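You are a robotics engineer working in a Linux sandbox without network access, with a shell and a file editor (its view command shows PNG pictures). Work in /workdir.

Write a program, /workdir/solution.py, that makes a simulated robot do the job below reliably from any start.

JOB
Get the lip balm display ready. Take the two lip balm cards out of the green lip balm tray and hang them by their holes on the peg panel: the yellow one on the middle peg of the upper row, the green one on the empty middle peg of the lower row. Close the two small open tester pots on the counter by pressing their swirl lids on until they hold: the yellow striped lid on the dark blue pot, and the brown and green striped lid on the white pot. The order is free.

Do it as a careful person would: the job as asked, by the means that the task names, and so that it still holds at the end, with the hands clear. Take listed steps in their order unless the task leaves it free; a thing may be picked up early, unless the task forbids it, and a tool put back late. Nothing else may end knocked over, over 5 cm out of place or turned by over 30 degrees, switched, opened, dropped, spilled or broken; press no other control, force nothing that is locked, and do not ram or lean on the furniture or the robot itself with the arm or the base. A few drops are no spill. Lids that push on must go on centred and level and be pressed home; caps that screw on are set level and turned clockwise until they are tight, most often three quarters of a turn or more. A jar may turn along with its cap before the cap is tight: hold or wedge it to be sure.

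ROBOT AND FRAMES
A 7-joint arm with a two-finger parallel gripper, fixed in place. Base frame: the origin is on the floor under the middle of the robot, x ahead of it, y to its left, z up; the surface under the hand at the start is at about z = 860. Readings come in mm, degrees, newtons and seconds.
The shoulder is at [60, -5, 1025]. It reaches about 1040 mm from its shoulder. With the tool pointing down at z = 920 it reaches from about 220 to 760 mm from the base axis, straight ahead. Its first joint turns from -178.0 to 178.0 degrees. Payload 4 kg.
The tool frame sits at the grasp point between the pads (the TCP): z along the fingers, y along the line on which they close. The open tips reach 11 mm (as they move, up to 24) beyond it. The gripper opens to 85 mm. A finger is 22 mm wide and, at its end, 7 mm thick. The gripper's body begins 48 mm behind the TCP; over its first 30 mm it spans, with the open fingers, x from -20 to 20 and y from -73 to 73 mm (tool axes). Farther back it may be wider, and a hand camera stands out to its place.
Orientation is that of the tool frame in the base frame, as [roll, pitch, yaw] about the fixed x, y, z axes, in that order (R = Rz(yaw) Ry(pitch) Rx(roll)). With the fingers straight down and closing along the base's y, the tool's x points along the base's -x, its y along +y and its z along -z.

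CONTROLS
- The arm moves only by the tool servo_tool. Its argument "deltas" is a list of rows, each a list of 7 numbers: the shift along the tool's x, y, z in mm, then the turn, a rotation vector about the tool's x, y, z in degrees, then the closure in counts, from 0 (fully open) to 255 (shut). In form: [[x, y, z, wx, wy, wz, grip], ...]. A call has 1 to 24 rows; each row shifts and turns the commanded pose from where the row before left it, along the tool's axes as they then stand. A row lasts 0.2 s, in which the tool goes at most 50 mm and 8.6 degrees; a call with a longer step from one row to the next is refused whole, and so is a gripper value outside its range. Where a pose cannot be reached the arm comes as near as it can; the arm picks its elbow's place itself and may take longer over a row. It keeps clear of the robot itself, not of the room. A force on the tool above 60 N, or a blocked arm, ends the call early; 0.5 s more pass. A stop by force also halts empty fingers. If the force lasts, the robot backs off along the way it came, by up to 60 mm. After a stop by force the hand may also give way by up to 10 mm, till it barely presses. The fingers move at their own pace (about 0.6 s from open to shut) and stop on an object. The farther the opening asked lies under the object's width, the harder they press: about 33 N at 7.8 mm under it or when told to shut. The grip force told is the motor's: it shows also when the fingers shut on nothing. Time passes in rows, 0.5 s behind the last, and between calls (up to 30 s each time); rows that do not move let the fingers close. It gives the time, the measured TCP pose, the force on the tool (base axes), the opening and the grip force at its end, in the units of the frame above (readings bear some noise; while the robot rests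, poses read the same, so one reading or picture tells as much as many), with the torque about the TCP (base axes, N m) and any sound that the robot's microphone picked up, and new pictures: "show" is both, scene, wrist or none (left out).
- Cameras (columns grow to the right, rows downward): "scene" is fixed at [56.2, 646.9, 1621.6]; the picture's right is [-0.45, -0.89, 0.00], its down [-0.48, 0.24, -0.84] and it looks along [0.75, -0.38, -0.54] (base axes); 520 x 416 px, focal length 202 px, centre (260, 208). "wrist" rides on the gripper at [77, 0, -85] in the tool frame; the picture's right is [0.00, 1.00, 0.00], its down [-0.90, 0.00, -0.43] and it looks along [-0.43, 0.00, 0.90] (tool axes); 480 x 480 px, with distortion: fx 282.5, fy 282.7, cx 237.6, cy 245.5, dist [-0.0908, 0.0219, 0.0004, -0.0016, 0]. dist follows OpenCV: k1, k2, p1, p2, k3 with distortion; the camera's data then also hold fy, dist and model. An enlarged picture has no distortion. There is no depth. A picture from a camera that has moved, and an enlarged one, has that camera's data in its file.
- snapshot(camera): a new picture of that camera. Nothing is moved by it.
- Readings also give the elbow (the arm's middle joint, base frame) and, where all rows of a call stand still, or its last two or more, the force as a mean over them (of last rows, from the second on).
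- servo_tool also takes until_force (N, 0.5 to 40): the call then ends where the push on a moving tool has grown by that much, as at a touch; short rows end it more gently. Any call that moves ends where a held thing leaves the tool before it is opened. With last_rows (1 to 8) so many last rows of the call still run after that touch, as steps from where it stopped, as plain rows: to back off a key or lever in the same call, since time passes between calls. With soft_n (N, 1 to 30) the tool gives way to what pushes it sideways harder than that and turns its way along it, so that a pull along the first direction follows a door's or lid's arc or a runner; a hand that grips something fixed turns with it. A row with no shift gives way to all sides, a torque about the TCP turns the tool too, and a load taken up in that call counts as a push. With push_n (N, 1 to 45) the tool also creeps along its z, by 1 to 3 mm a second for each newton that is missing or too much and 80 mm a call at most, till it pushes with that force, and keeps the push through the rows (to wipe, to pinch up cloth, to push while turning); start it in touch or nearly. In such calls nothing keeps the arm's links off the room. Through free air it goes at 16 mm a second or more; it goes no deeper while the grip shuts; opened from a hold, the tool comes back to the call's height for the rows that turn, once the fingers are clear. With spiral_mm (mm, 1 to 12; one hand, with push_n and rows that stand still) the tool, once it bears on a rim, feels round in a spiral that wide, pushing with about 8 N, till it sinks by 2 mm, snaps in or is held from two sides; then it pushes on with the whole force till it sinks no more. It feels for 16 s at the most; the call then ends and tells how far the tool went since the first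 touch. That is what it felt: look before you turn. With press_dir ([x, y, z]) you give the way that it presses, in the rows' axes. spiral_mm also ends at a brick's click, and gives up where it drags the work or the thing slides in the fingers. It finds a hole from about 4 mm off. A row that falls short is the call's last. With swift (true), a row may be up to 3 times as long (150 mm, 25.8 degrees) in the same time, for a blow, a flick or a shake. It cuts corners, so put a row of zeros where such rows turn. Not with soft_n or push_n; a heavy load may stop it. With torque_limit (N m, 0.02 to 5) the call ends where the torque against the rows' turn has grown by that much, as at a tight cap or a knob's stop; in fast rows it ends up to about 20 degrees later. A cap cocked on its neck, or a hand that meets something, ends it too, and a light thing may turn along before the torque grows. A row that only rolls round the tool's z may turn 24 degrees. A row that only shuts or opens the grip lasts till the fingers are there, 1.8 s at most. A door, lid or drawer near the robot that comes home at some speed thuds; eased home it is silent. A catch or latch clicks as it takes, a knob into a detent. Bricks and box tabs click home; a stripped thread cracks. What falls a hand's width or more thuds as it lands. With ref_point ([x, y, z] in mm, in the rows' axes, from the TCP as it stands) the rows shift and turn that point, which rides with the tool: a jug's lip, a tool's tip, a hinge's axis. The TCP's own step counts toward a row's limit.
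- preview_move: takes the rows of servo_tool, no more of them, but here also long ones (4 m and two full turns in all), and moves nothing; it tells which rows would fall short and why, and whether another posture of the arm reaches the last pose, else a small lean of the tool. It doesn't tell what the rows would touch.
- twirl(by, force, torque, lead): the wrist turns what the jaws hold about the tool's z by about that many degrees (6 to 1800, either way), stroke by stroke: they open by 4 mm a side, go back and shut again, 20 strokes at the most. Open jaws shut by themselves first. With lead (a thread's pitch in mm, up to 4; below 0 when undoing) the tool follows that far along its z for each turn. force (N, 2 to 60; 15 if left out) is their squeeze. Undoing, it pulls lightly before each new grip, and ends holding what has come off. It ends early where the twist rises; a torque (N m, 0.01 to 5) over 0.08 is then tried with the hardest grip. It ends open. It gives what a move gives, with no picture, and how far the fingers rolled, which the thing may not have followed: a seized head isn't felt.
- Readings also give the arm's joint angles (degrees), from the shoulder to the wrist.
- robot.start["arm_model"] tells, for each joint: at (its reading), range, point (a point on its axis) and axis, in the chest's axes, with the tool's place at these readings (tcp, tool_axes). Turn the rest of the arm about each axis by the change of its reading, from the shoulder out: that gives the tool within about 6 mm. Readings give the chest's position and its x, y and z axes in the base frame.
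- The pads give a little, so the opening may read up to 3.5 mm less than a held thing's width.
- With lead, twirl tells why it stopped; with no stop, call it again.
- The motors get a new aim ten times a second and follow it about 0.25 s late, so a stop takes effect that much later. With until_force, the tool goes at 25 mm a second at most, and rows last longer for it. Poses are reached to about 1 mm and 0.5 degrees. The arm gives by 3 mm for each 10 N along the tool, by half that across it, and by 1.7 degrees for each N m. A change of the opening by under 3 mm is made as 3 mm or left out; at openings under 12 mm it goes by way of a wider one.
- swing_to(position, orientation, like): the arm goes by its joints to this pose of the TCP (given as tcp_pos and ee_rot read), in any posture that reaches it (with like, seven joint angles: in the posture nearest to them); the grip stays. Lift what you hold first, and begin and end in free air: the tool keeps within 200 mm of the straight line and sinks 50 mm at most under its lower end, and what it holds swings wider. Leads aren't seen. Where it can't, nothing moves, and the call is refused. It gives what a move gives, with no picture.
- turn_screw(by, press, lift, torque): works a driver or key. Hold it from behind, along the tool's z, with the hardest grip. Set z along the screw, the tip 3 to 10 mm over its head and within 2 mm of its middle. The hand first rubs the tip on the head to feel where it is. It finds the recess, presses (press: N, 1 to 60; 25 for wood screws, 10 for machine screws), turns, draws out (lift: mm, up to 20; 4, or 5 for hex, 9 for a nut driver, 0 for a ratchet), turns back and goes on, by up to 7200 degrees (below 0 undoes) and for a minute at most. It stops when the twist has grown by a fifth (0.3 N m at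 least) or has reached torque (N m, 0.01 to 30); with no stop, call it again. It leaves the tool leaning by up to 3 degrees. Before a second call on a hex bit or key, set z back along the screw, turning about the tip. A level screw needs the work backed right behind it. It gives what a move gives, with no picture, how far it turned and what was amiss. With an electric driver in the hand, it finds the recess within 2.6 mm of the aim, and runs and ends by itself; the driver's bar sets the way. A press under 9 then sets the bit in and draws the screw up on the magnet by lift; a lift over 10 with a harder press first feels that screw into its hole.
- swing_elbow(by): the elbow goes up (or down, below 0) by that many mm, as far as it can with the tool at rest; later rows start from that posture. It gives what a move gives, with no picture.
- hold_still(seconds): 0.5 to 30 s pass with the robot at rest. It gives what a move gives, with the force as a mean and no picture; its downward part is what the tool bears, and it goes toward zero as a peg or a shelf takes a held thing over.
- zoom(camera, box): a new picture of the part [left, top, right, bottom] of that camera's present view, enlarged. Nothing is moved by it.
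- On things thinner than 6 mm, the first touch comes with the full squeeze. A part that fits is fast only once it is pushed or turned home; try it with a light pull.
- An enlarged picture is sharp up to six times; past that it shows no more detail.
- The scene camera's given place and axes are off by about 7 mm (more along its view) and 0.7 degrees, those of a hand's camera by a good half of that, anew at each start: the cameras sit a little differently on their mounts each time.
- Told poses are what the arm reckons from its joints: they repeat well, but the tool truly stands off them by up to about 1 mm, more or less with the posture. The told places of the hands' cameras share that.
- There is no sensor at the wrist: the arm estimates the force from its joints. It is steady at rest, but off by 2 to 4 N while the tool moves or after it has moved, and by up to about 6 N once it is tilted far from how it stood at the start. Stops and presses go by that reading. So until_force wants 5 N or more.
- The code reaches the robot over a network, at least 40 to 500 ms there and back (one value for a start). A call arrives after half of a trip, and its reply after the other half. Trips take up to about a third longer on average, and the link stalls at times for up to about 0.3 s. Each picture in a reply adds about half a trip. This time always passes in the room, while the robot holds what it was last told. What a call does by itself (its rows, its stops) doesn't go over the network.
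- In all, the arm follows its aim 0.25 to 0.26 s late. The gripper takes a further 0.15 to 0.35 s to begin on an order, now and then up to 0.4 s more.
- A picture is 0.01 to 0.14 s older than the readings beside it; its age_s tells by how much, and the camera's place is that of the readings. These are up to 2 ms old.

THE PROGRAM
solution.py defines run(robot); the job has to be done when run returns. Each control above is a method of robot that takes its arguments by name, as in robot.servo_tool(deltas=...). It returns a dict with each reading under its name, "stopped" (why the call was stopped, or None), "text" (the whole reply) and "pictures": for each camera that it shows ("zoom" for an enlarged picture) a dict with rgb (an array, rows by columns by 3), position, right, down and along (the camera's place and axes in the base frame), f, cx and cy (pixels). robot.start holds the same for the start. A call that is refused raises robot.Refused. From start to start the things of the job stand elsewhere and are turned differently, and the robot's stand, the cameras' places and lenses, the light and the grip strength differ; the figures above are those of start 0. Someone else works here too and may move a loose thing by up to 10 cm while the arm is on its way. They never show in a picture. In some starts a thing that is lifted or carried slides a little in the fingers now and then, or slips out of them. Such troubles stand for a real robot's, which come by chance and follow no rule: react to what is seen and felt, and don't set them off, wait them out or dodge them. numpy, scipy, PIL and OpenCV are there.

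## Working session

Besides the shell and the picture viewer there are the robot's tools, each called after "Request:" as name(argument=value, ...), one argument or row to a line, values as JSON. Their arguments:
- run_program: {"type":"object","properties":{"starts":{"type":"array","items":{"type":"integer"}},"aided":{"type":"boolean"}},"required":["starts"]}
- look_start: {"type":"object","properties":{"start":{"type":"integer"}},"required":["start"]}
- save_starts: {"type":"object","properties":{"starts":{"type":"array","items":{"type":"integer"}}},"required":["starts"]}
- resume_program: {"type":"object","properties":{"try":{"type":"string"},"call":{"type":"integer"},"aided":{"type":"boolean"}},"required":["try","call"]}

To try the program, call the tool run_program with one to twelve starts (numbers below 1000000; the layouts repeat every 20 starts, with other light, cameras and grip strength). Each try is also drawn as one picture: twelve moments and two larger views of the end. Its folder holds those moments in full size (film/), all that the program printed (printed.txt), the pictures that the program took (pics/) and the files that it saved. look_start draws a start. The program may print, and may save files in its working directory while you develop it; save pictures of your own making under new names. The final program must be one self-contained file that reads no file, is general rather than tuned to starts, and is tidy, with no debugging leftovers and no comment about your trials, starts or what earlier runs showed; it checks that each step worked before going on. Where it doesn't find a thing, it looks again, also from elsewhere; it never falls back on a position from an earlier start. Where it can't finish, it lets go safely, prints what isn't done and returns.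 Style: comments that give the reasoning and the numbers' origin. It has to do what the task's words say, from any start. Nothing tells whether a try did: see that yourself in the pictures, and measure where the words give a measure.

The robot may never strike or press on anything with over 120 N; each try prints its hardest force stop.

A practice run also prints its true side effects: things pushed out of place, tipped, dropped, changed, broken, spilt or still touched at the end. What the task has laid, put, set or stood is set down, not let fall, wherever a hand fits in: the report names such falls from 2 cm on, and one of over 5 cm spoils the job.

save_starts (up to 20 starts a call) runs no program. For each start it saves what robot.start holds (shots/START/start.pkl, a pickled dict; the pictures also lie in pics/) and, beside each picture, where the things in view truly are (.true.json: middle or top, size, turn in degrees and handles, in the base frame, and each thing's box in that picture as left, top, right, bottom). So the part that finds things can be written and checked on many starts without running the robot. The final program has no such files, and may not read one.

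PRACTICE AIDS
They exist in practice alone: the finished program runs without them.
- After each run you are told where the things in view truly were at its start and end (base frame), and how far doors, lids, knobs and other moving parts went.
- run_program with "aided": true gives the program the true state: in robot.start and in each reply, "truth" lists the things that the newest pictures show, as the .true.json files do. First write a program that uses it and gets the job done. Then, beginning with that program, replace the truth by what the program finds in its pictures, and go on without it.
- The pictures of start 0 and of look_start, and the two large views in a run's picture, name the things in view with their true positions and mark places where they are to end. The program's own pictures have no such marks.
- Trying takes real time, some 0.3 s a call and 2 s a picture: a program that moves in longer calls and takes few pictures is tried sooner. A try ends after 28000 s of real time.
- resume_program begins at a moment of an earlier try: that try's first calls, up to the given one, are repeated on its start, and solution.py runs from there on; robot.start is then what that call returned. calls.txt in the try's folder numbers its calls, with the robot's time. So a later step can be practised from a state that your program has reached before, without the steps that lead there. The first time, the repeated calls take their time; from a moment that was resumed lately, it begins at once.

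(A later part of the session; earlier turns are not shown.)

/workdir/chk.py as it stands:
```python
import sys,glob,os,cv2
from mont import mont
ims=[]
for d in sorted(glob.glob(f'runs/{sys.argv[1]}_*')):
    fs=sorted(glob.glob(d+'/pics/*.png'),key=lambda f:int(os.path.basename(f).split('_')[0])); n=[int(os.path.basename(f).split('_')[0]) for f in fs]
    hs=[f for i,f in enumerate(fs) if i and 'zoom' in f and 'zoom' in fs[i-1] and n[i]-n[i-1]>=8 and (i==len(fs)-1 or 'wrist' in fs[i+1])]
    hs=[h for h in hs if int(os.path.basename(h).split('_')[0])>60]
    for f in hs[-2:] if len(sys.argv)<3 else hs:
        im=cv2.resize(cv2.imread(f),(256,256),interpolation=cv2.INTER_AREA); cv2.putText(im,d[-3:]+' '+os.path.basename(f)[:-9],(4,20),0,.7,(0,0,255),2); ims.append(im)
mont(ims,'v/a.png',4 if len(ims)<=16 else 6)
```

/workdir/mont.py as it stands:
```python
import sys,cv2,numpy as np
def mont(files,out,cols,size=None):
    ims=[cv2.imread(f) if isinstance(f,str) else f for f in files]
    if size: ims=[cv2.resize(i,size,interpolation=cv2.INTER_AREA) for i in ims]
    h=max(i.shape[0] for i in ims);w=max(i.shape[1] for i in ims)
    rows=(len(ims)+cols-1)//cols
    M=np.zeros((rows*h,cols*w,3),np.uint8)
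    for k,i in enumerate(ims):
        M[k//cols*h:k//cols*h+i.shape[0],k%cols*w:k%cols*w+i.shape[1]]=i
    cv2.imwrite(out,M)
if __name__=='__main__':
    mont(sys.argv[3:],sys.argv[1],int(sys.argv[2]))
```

Request:
run_program(
  starts=[298,282,268,269,270,271,272,273,275,276],
)

```text
start 298: the program ran to its end; ended at 253 s after 149 calls; force stops 0; side effects: none; picture: runs/085_start298/film.png
truly, at the start (base frame, mm): lemon lip balm middle [649.0, 387.0, 880.0], turned -89.0 degrees; upper middle peg top [918.0, 210.0, 1360.0], turned -90.0 degrees; mint lip balm middle [649.0, 285.0, 880.0], turned -89.0 degrees; lower middle peg top [895.0, 210.0, 1180.0], turned -90.0 degrees; lemon lip balm tester middle [466.0, 361.0, 866.0], turned 179.0 degrees; mint lip balm tester middle [426.0, 95.0, 866.0], turned 44.0 degrees; price checker switch middle [506.0, -62.0, 899.0], turned to 12.0 degrees (shut -12.0, open 12.0); mint swirl lid middle [360.0, 50.0, 873.0], turned -90.0 degrees; void key middle [506.0, -140.0, 898.0], slid to -0.0 (shut 0.0, open 3.0); clear key middle [506.0, -200.0, 898.0], slid to -0.0 (shut 0.0, open 3.0)
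truly, at the end (base frame, mm): lemon lip balm middle [880.0, 210.0, 1307.0], turned -89.0 degrees; upper middle peg top [918.0, 210.0, 1360.0], turned -90.0 degrees; mint lip balm middle [883.0, 210.0, 1127.0], turned -90.0 degrees; lower middle peg top [895.0, 210.0, 1180.0], turned -90.0 degrees; lemon lip balm tester middle [466.0, 362.0, 866.0], turned 179.0 degrees; mint lip balm tester middle [426.0, 95.0, 866.0], turned 44.0 degrees; price checker switch middle [506.0, -62.0, 899.0], turned to 12.0 degrees (shut -12.0, open 12.0); void key middle [506.0, -140.0, 898.0], slid to -0.0 (shut 0.0, open 3.0); mint swirl lid middle [426.0, 95.0, 883.0], turned -86.0 degrees; clear key middle [506.0, -200.0, 898.0], slid to -0.0 (shut 0.0, open 3.0)
truly, parts that move: price checker switch turns from -12 (shut) to 12 (open) degrees: 12 at the start, 12 to 12 on the way, 12 at the end; void key slides from 0 (shut) to 3 (open) mm: -0 at the start, -0 to -0 on the way, -0 at the end; clear key slides from 0 (shut) to 3 (open) mm: -0 at the start, -0 to -0 on the way, -0 at the end; print key slides from 0 (shut) to 3 (open) mm: -0 at the start, -0 to -0 on the way, -0 at the end; top stock chest drawer slides from 0 (shut) to 615 (open) mm: 0 at the start, 0 to 0 on the way, 0 at the end; second stock chest drawer slides from 0 (shut) to 615 (open) mm: 0 at the start, 0 to 0 on the way, 0 at the end; left counter cupboard door turns from 0 (shut) to 108 (open) degrees: 0 at the start, 0 to 0 on the way, 0 at the end
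Done: hang the yellow card.
Done: hang the green card.
Done: close the dark blue pot.
Done: close the white pot.

start 282: the program ran to its end; ended at 275 s after 153 calls; force stops 0; side effects: none; picture: runs/085_start282/film.png
truly, at the start (base frame, mm): lemon lip balm middle [635.0, -158.0, 880.0], turned -134.0 degrees; upper middle peg top [727.0, -501.0, 1360.0], turned -135.0 degrees; mint lip balm middle [563.0, -231.0, 880.0], turned -134.0 degrees; lower middle peg top [711.0, -484.0, 1180.0], turned -135.0 degrees; lemon lip balm tester middle [343.0, -37.0, 866.0], turned -135.0 degrees; mint lip balm tester middle [404.0, -175.0, 866.0], turned 22.0 degrees; lemon swirl lid middle [488.0, 49.0, 873.0], turned -135.0 degrees; mint swirl lid middle [219.0, -219.0, 873.0], turned -135.0 degrees; lip balm tray middle [559.0, -234.0, 890.0], turned -135.0 degrees
truly, at the end (base frame, mm): lemon lip balm middle [703.0, -477.0, 1307.0], turned -136.0 degrees; upper middle peg top [727.0, -501.0, 1360.0], turned -135.0 degrees; mint lip balm middle [703.0, -476.0, 1127.0], turned -136.0 degrees; lower middle peg top [711.0, -484.0, 1180.0], turned -135.0 degrees; lemon lip balm tester middle [344.0, -37.0, 866.0], turned -135.0 degrees; mint lip balm tester middle [404.0, -175.0, 866.0], turned 23.0 degrees; lemon swirl lid middle [344.0, -37.0, 883.0], turned -149.0 degrees; mint swirl lid middle [404.0, -175.0, 883.0], turned -108.0 degrees; lip balm tray middle [559.0, -234.0, 890.0], turned -135.0 degrees; sealed pencil tin middle [882.0, -4.0, 1185.0], turned -141.0 degrees
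truly, parts that move: price checker switch turns from -12 (shut) to 12 (open) degrees: 12 at the start, 12 to 12 on the way, 12 at the end; void key slides from 0 (shut) to 3 (open) mm: -0 at the start, -0 to -0 on the way, -0 at the end; top stock chest drawer slides from 0 (shut) to 615 (open) mm: 0 at the start, 0 to 0 on the way, 0 at the end; second stock chest drawer slides from 0 (shut) to 615 (open) mm: 0 at the start, 0 to 0 on the way, 0 at the end; left counter cupboard door turns from 0 (shut) to 108 (open) degrees: 0 at the start, 0 to 0 on the way, 0 at the end
Done: hang the yellow card.
Done: hang the green card.
Done: close the dark blue pot.
Done: close the white pot.

start 268: the program ran to its end; ended at 399 s after 237 calls; force stops 0; side effects: none; picture: runs/085_start268/film.png
truly, at the start (base frame, mm): lemon lip balm middle [641.0, -52.0, 880.0], turned -134.0 degrees; upper middle peg top [762.0, -465.0, 1360.0], turned -135.0 degrees; mint lip balm middle [569.0, -124.0, 880.0], turned -134.0 degrees; lower middle peg top [746.0, -449.0, 1180.0], turned -135.0 degrees; lemon lip balm tester middle [485.0, -31.0, 866.0], turned 176.0 degrees; mint lip balm tester middle [404.0, -120.0, 866.0], turned 96.0 degrees; lemon swirl lid middle [523.0, 85.0, 873.0], turned -135.0 degrees; mint swirl lid middle [255.0, -184.0, 873.0], turned -135.0 degrees; lip balm tray middle [566.0, -127.0, 890.0], turned -135.0 degrees
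truly, at the end (base frame, mm): lemon lip balm middle [737.0, -440.0, 1307.0], turned -136.0 degrees; upper middle peg top [762.0, -465.0, 1360.0], turned -135.0 degrees; mint lip balm middle [739.0, -443.0, 1127.0], turned -137.0 degrees; lower middle peg top [746.0, -449.0, 1180.0], turned -135.0 degrees; mint lip balm tester middle [405.0, -121.0, 866.0], turned 98.0 degrees; lemon swirl lid middle [485.0, -31.0, 883.0], turned -164.0 degrees; mint swirl lid middle [405.0, -121.0, 883.0], turned -125.0 degrees; lip balm tray middle [566.0, -127.0, 890.0], turned -135.0 degrees
truly, parts that move: price checker switch turns from -12 (shut) to 12 (open) degrees: 12 at the start, 12 to 12 on the way, 12 at the end; void key slides from 0 (shut) to 3 (open) mm: -0 at the start, -0 to -0 on the way, -0 at the end; clear key slides from 0 (shut) to 3 (open) mm: -0 at the start, -0 to -0 on the way, -0 at the end
yellow card: it slipped out of the fingers
yellow card: it slipped out of the fingers
Done: hang the yellow card.
green card: it was not where it had been seen
Done: hang the green card.
Done: close the dark blue pot.
Done: close the white pot.

start 269: the program ran to its end; ended at 262 s after 175 calls; force stops 0; side effects: none; picture: runs/085_start269/film.png
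truly, at the start (base frame, mm): lemon lip balm middle [428.0, 337.0, 880.0], turned -89.0 degrees; upper middle peg top [868.0, 160.0, 1360.0], turned -90.0 degrees; mint lip balm middle [428.0, 235.0, 880.0], turned -89.0 degrees; lower middle peg top [845.0, 160.0, 1180.0], turned -90.0 degrees; lemon lip balm tester middle [195.0, 351.0, 866.0], turned -13.0 degrees; mint lip balm tester middle [313.0, 115.0, 866.0], turned 26.0 degrees; price checker switch middle [456.0, -112.0, 899.0], turned to 12.0 degrees (shut -12.0, open 12.0); mint swirl lid middle [310.0, 0.0, 873.0], turned -90.0 degrees; void key middle [456.0, -190.0, 898.0], slid to -0.0 (shut 0.0, open 3.0); clear key middle [456.0, -250.0, 898.0], slid to -0.0 (shut 0.0, open 3.0); lip balm tray middle [428.0, 230.0, 890.0], turned -90.0 degrees; returns bin middle [658.0, 60.0, 902.0], turned -90.0 degrees
truly, at the end (base frame, mm): lemon lip balm middle [836.0, 159.0, 1307.0], turned -88.0 degrees; upper middle peg top [868.0, 160.0, 1360.0], turned -90.0 degrees; mint lip balm middle [821.0, 160.0, 1127.0], turned -91.0 degrees; lower middle peg top [845.0, 160.0, 1180.0], turned -90.0 degrees; mint lip balm tester middle [312.0, 114.0, 866.0], turned 26.0 degrees; price checker switch middle [456.0, -112.0, 899.0], turned to 12.0 degrees (shut -12.0, open 12.0); void key middle [456.0, -190.0, 898.0], slid to -0.0 (shut 0.0, open 3.0); mint swirl lid middle [312.0, 114.0, 883.0], turned -82.0 degrees; returns bin middle [658.0, 60.0, 902.0], turned -90.0 degrees; clear key middle [456.0, -250.0, 898.0], slid to -0.0 (shut 0.0, open 3.0); lip balm tray middle [428.0, 230.0, 890.0], turned -90.0 degrees; mint lip balm middle [864.0, -60.0, 1307.0], turned -90.0 degrees
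truly, parts that move: price checker switch turns from -12 (shut) to 12 (open) degrees: 12 at the start, 12 to 12 on the way, 12 at the end; void key slides from 0 (shut) to 3 (open) mm: -0 at the start, -0 to -0 on the way, -0 at the end; clear key slides from 0 (shut) to 3 (open) mm: -0 at the start, -0 to -0 on the way, -0 at the end; label printer lid turns from 0 (shut) to 110 (open) degrees: -0 at the start, -0 to -0 on the way, -0 at the end; print key slides from 0 (shut) to 3 (open) mm: -0 at the start, -0 to -0 on the way, -0 at the end; top stock chest drawer slides from 0 (shut) to 615 (open) mm: 0 at the start, 0 to 0 on the way, 0 at the end; second stock chest drawer slides from 0 (shut) to 615 (open) mm: 0 at the start, 0 to 0 on the way, 0 at the end; third stock chest drawer slides from 0 (shut) to 615 (open) mm: 0 at the start, 0 to 0 on the way, 0 at the end
Done: hang the yellow card.
Done: hang the green card.
yellow lid: it slipped out of the fingers
Done: close the dark blue pot.
Done: close the white pot.

start 270: the program ran to its end; ended at 391 s after 243 calls; force stops 0; side effects: none; picture: runs/085_start270/film.png
truly, at the start (base frame, mm): lemon lip balm middle [434.0, 337.0, 880.0], turned -89.0 degrees; upper middle peg top [868.0, 160.0, 1360.0], turned -90.0 degrees; mint lip balm middle [434.0, 235.0, 880.0], turned -89.0 degrees; lower middle peg top [845.0, 160.0, 1180.0], turned -90.0 degrees; lemon lip balm tester middle [216.0, 285.0, 866.0], turned -167.0 degrees; mint lip balm tester middle [220.0, 167.0, 866.0], turned -5.0 degrees; price checker switch middle [456.0, -112.0, 899.0], turned to 12.0 degrees (shut -12.0, open 12.0); mint swirl lid middle [310.0, 0.0, 873.0], turned -90.0 degrees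; void key middle [456.0, -190.0, 898.0], slid to -0.0 (shut 0.0, open 3.0); clear key middle [456.0, -250.0, 898.0], slid to -0.0 (shut 0.0, open 3.0); lip balm tray middle [434.0, 230.0, 890.0], turned -90.0 degrees; returns bin middle [664.0, 60.0, 902.0], turned -90.0 degrees
truly, at the end (base frame, mm): lemon lip balm middle [835.0, 160.0, 1307.0], turned -87.0 degrees; upper middle peg top [868.0, 160.0, 1360.0], turned -90.0 degrees; mint lip balm middle [834.0, 160.0, 1127.0], turned -89.0 degrees; lower middle peg top [845.0, 160.0, 1180.0], turned -90.0 degrees; mint lip balm tester middle [206.0, 176.0, 866.0], turned 0.0 degrees; price checker switch middle [456.0, -112.0, 899.0], turned to 12.0 degrees (shut -12.0, open 12.0); void key middle [456.0, -190.0, 898.0], slid to -0.0 (shut 0.0, open 3.0); returns bin middle [664.0, 60.0, 902.0], turned -90.0 degrees; clear key middle [456.0, -250.0, 898.0], slid to -0.0 (shut 0.0, open 3.0); lip balm tray middle [434.0, 230.0, 890.0], turned -90.0 degrees; mint lip balm middle [864.0, -60.0, 1307.0], turned -90.0 degrees; mint swirl lid middle [206.0, 176.0, 883.0], turned -48.0 degrees
truly, parts that move: price checker switch turns from -12 (shut) to 12 (open) degrees: 12 at the start, 12 to 12 on the way, 12 at the end; void key slides from 0 (shut) to 3 (open) mm: -0 at the start, -0 to -0 on the way, -0 at the end; clear key slides from 0 (shut) to 3 (open) mm: -0 at the start, -0 to -0 on the way, -0 at the end; label printer lid turns from 0 (shut) to 110 (open) degrees: -0 at the start, -0 to -0 on the way, -0 at the end; print key slides from 0 (shut) to 3 (open) mm: -0 at the start, -0 to -0 on the way, -0 at the end; top stock chest drawer slides from 0 (shut) to 615 (open) mm: 0 at the start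, 0 to 0 on the way, 0 at the end; second stock chest drawer slides from 0 (shut) to 615 (open) mm: 0 at the start, 0 to 0 on the way, 0 at the end; third stock chest drawer slides from 0 (shut) to 615 (open) mm: 0 at the start, 0 to 0 on the way, 0 at the end
Done: hang the yellow card.
green card: it slipped out of the fingers
Done: hang the green card.
yellow lid: it slipped out of the fingers
Done: close the dark blue pot.
brown and green lid: it slipped out of the fingers
brown and green lid: the lid did not hold
Done: close the white pot.

start 271: the program ran to its end; ended at 246 s after 153 calls; force stops 0; side effects: none; picture: runs/085_start271/film.png
truly, at the start (base frame, mm): lemon lip balm middle [527.0, 387.0, 880.0], turned -89.0 degrees; upper middle peg top [868.0, 210.0, 1360.0], turned -90.0 degrees; mint lip balm middle [527.0, 285.0, 880.0], turned -89.0 degrees; lower middle peg top [845.0, 210.0, 1180.0], turned -90.0 degrees; lemon lip balm tester middle [383.0, 398.0, 866.0], turned 70.0 degrees; mint lip balm tester middle [399.0, 114.0, 866.0], turned 42.0 degrees; price checker switch middle [456.0, -62.0, 899.0], turned to 12.0 degrees (shut -12.0, open 12.0); void key middle [456.0, -140.0, 898.0], slid to -0.0 (shut 0.0, open 3.0); mint swirl lid middle [310.0, 50.0, 873.0], turned -90.0 degrees; clear key middle [456.0, -200.0, 898.0], slid to -0.0 (shut 0.0, open 3.0); lip balm tray middle [527.0, 280.0, 890.0], turned -90.0 degrees
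truly, at the end (base frame, mm): lemon lip balm middle [833.0, 210.0, 1307.0], turned -89.0 degrees; upper middle peg top [868.0, 210.0, 1360.0], turned -90.0 degrees; mint lip balm middle [831.0, 210.0, 1127.0], turned -89.0 degrees; lower middle peg top [845.0, 210.0, 1180.0], turned -90.0 degrees; lemon lip balm tester middle [383.0, 398.0, 866.0], turned 71.0 degrees; mint lip balm tester middle [400.0, 114.0, 866.0], turned 42.0 degrees; price checker switch middle [456.0, -62.0, 899.0], turned to 12.0 degrees (shut -12.0, open 12.0); void key middle [456.0, -140.0, 898.0], slid to -0.0 (shut 0.0, open 3.0); mint swirl lid middle [400.0, 114.0, 883.0], turned -84.0 degrees; clear key middle [456.0, -200.0, 898.0], slid to -0.0 (shut 0.0, open 3.0); mint lip balm middle [864.0, -10.0, 1307.0], turned -90.0 degrees; lip balm tray middle [527.0, 280.0, 890.0], turned -90.0 degrees
truly, parts that move: price checker switch turns from -12 (shut) to 12 (open) degrees: 12 at the start, 12 to 12 on the way, 12 at the end; void key slides from 0 (shut) to 3 (open) mm: -0 at the start, -0 to -0 on the way, -0 at the end; clear key slides from 0 (shut) to 3 (open) mm: -0 at the start, -0 to -0 on the way, -0 at the end; label printer lid turns from 0 (shut) to 110 (open) degrees: -0 at the start, -0 to -0 on the way, -0 at the end; print key slides from 0 (shut) to 3 (open) mm: -0 at the start, -0 to -0 on the way, -0 at the end
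Done: hang the yellow card.
Done: hang the green card.
Done: close the dark blue pot.
Done: close the white pot.

start 272: the program ran to its end; ended at 244 s after 155 calls; force stops 0; side effects: none; picture: runs/085_start272/film.png
truly, at the start (base frame, mm): lemon lip balm middle [549.0, -72.0, 880.0], turned -134.0 degrees; upper middle peg top [727.0, -501.0, 1360.0], turned -135.0 degrees; mint lip balm middle [477.0, -144.0, 880.0], turned -134.0 degrees; lower middle peg top [711.0, -484.0, 1180.0], turned -135.0 degrees; lemon lip balm tester middle [320.0, -3.0, 866.0], turned 19.0 degrees; mint lip balm tester middle [294.0, -71.0, 866.0], turned 55.0 degrees; lemon swirl lid middle [488.0, 49.0, 873.0], turned -135.0 degrees; lip balm tray middle [473.0, -148.0, 890.0], turned -135.0 degrees; mint swirl lid middle [219.0, -219.0, 873.0], turned -135.0 degrees
truly, at the end (base frame, mm): lemon lip balm middle [699.0, -472.0, 1307.0], turned -135.0 degrees; upper middle peg top [727.0, -501.0, 1360.0], turned -135.0 degrees; mint lip balm middle [701.0, -475.0, 1127.0], turned -134.0 degrees; lower middle peg top [711.0, -484.0, 1180.0], turned -135.0 degrees; lemon lip balm tester middle [320.0, -2.0, 866.0], turned 18.0 degrees; mint lip balm tester middle [295.0, -71.0, 866.0], turned 55.0 degrees; lemon swirl lid middle [320.0, -2.0, 883.0], turned -105.0 degrees; lip balm tray middle [473.0, -148.0, 890.0], turned -135.0 degrees; mint swirl lid middle [295.0, -71.0, 883.0], turned -52.0 degrees
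truly, parts that move: price checker switch turns from -12 (shut) to 12 (open) degrees: 12 at the start, 12 to 12 on the way, 12 at the end; void key slides from 0 (shut) to 3 (open) mm: -0 at the start, -0 to -0 on the way, -0 at the end; top stock chest drawer slides from 0 (shut) to 615 (open) mm: 0 at the start, 0 to 0 on the way, 0 at the end; second stock chest drawer slides from 0 (shut) to 615 (open) mm: 0 at the start, 0 to 0 on the way, 0 at the end; third stock chest drawer slides from 0 (shut) to 615 (open) mm: 0 at the start, 0 to 0 on the way, 0 at the end; left counter cupboard door turns from 0 (shut) to 108 (open) degrees: 0 at the start, 0 to 0 on the way, 0 at the end
Done: hang the yellow card.
Done: hang the green card.
Done: close the dark blue pot.
Done: close the white pot.

start 273: the program ran to its end; ended at 257 s after 160 calls; force stops 0; side effects: none; picture: runs/085_start273/film.png
truly, at the start (base frame, mm): lemon lip balm middle [578.0, 287.0, 880.0], turned -89.0 degrees; upper middle peg top [868.0, 110.0, 1360.0], turned -90.0 degrees; mint lip balm middle [578.0, 185.0, 880.0], turned -89.0 degrees; lower middle peg top [845.0, 110.0, 1180.0], turned -90.0 degrees; lemon lip balm tester middle [200.0, 211.0, 866.0], turned -123.0 degrees; mint lip balm tester middle [216.0, 9.0, 866.0], turned 40.0 degrees; price checker switch middle [456.0, -162.0, 899.0], turned to 12.0 degrees (shut -12.0, open 12.0); void key middle [456.0, -240.0, 898.0], slid to -0.0 (shut 0.0, open 3.0); clear key middle [456.0, -300.0, 898.0], slid to -0.0 (shut 0.0, open 3.0); mint swirl lid middle [310.0, -50.0, 873.0], turned -90.0 degrees; lip balm tray middle [578.0, 180.0, 890.0], turned -90.0 degrees; mint lip balm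 middle [864.0, -110.0, 1307.0], turned -90.0 degrees; returns bin middle [808.0, 10.0, 902.0], turned -90.0 degrees
truly, at the end (base frame, mm): lemon lip balm middle [832.0, 110.0, 1307.0], turned -92.0 degrees; upper middle peg top [868.0, 110.0, 1360.0], turned -90.0 degrees; mint lip balm middle [836.0, 109.0, 1127.0], turned -93.0 degrees; lower middle peg top [845.0, 110.0, 1180.0], turned -90.0 degrees; mint lip balm tester middle [216.0, 10.0, 866.0], turned 40.0 degrees; price checker switch middle [456.0, -162.0, 899.0], turned to 12.0 degrees (shut -12.0, open 12.0); void key middle [456.0, -240.0, 898.0], slid to -0.0 (shut 0.0, open 3.0); lip balm tray middle [578.0, 180.0, 890.0], turned -90.0 degrees; mint swirl lid middle [216.0, 10.0, 883.0], turned -75.0 degrees; clear key middle [456.0, -300.0, 898.0], slid to -0.0 (shut 0.0, open 3.0); mint lip balm middle [864.0, -110.0, 1307.0], turned -90.0 degrees
truly, parts that move: price checker switch turns from -12 (shut) to 12 (open) degrees: 12 at the start, 12 to 12 on the way, 12 at the end; void key slides from 0 (shut) to 3 (open) mm: -0 at the start, -0 to -0 on the way, -0 at the end; clear key slides from 0 (shut) to 3 (open) mm: -0 at the start, -0 to -0 on the way, -0 at the end; top stock chest drawer slides from 0 (shut) to 615 (open) mm: 0 at the start, 0 to 0 on the way, 0 at the end; second stock chest drawer slides from 0 (shut) to 615 (open) mm: 0 at the start, 0 to 0 on the way, 0 at the end; third stock chest drawer slides from 0 (shut) to 615 (open) mm: 0 at the start, 0 to 0 on the way, 0 at the end; left counter cupboard door turns from 0 (shut) to 108 (open) degrees: 0 at the start, 0 to 0 on the way, 0 at the end
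Done: hang the yellow card.
green card: it was not where it had been seen
Done: hang the green card.
Done: close the dark blue pot.
Done: close the white pot.

start 275: the program ran to its end; ended at 254 s after 150 calls; force stops 0; side effects: none; picture: runs/085_start275/film.png
truly, at the start (base frame, mm): lemon lip balm middle [430.0, 337.0, 880.0], turned -89.0 degrees; upper middle peg top [868.0, 160.0, 1360.0], turned -90.0 degrees; mint lip balm middle [430.0, 235.0, 880.0], turned -89.0 degrees; lower middle peg top [845.0, 160.0, 1180.0], turned -90.0 degrees; lemon lip balm tester middle [288.0, 225.0, 866.0], turned -114.0 degrees; mint lip balm tester middle [313.0, 83.0, 866.0], turned -154.0 degrees; price checker switch middle [456.0, -112.0, 899.0], turned to 12.0 degrees (shut -12.0, open 12.0); mint swirl lid middle [310.0, 0.0, 873.0], turned -90.0 degrees; void key middle [456.0, -190.0, 898.0], slid to -0.0 (shut 0.0, open 3.0); clear key middle [456.0, -250.0, 898.0], slid to -0.0 (shut 0.0, open 3.0); lip balm tray middle [430.0, 230.0, 890.0], turned -90.0 degrees; returns bin middle [660.0, 60.0, 902.0], turned -90.0 degrees
truly, at the end (base frame, mm): lemon lip balm middle [833.0, 159.0, 1307.0], turned -90.0 degrees; upper middle peg top [868.0, 160.0, 1360.0], turned -90.0 degrees; mint lip balm middle [830.0, 160.0, 1127.0], turned -90.0 degrees; lower middle peg top [845.0, 160.0, 1180.0], turned -90.0 degrees; lemon lip balm tester middle [289.0, 226.0, 866.0], turned -114.0 degrees; mint lip balm tester middle [314.0, 83.0, 866.0], turned -154.0 degrees; price checker switch middle [456.0, -112.0, 899.0], turned to 12.0 degrees (shut -12.0, open 12.0); void key middle [456.0, -190.0, 898.0], slid to -0.0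 (shut 0.0, open 3.0); mint swirl lid middle [314.0, 83.0, 883.0], turned -57.0 degrees; returns bin middle [660.0, 60.0, 902.0], turned -90.0 degrees; clear key middle [456.0, -250.0, 898.0], slid to -0.0 (shut 0.0, open 3.0); lip balm tray middle [430.0, 230.0, 890.0], turned -90.0 degrees; mint lip balm middle [864.0, -60.0, 1307.0], turned -90.0 degrees; lemon swirl lid middle [289.0, 226.0, 883.0], turned -58.0 degrees
truly, parts that move: price checker switch turns from -12 (shut) to 12 (open) degrees: 12 at the start, 12 to 12 on the way, 12 at the end; void key slides from 0 (shut) to 3 (open) mm: -0 at the start, -0 to -0 on the way, -0 at the end; clear key slides from 0 (shut) to 3 (open) mm: -0 at the start, -0 to -0 on the way, -0 at the end; label printer lid turns from 0 (shut) to 110 (open) degrees: -0 at the start, -0 to -0 on the way, -0 at the end; print key slides from 0 (shut) to 3 (open) mm: -0 at the start, -0 to -0 on the way, -0 at the end; top stock chest drawer slides from 0 (shut) to 615 (open) mm: 0 at the start, 0 to 0 on the way, 0 at the end; second stock chest drawer slides from 0 (shut) to 615 (open) mm: 0 at the start, 0 to 0 on the way, 0 at the end; third stock chest drawer slides from 0 (shut) to 615 (open) mm: 0 at the start, 0 to 0 on the way, 0 at the end
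Done: hang the yellow card.
Done: hang the green card.
Done: close the dark blue pot.
Done: close the white pot.

start 276: the program ran to its end; ended at 550 s after 304 calls; force stops 0; side effects: none; picture: runs/085_start276/film.png
truly, at the start (base frame, mm): lemon lip balm middle [567.0, 337.0, 880.0], turned -89.0 degrees; upper middle peg top [918.0, 160.0, 1360.0], turned -90.0 degrees; mint lip balm middle [567.0, 235.0, 880.0], turned -89.0 degrees; lower middle peg top [895.0, 160.0, 1180.0], turned -90.0 degrees; lemon lip balm tester middle [434.0, 253.0, 866.0], turned -163.0 degrees; mint lip balm tester middle [395.0, 64.0, 866.0], turned -61.0 degrees; price checker switch middle [506.0, -112.0, 899.0], turned to 12.0 degrees (shut -12.0, open 12.0); void key middle [506.0, -190.0, 898.0], slid to -0.0 (shut 0.0, open 3.0); clear key middle [506.0, -250.0, 898.0], slid to -0.0 (shut 0.0, open 3.0); mint swirl lid middle [360.0, 0.0, 873.0], turned -90.0 degrees; lip balm tray middle [567.0, 230.0, 890.0], turned -90.0 degrees; returns bin middle [797.0, 60.0, 902.0], turned -90.0 degrees
truly, at the end (base frame, mm): lemon lip balm middle [886.0, 160.0, 1307.0], turned -87.0 degrees; upper middle peg top [918.0, 160.0, 1360.0], turned -90.0 degrees; mint lip balm middle [889.0, 159.0, 1127.0], turned -89.0 degrees; lower middle peg top [895.0, 160.0, 1180.0], turned -90.0 degrees; lemon lip balm tester middle [434.0, 253.0, 866.0], turned -163.0 degrees; mint lip balm tester middle [395.0, 65.0, 866.0], turned -61.0 degrees; price checker switch middle [506.0, -112.0, 899.0], turned to 12.0 degrees (shut -12.0, open 12.0); mint swirl lid middle [395.0, 65.0, 883.0], turned -64.0 degrees; void key middle [506.0, -190.0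, 898.0], slid to -0.0 (shut 0.0, open 3.0); clear key middle [506.0, -250.0, 898.0], slid to -0.0 (shut 0.0, open 3.0); lemon swirl lid middle [434.0, 253.0, 883.0], turned -107.0 degrees; lip balm tray middle [567.0, 230.0, 890.0], turned -90.0 degrees
truly, parts that move: price checker switch turns from -12 (shut) to 12 (open) degrees: 12 at the start, 12 to 12 on the way, 12 at the end; void key slides from 0 (shut) to 3 (open) mm: -0 at the start, -0 to -0 on the way, -0 at the end; clear key slides from 0 (shut) to 3 (open) mm: -0 at the start, -0 to -0 on the way, -0 at the end; print key slides from 0 (shut) to 3 (open) mm: -0 at the start, -0 to -0 on the way, -0 at the end
yellow card: it slipped out of the fingers
yellow card: it slipped out of the fingers
Done: hang the yellow card.
green card: it does not hang on its peg
green card: it slipped out of the fingers
Done: hang the green card.
Done: close the dark blue pot.
Done: close the white pot.
```

```bash
cd /workdir && md5sum solution.py && python chk.py 085 all
```

```text
bbcdcf50096f356808d75215fa1d27f1  solution.py
```

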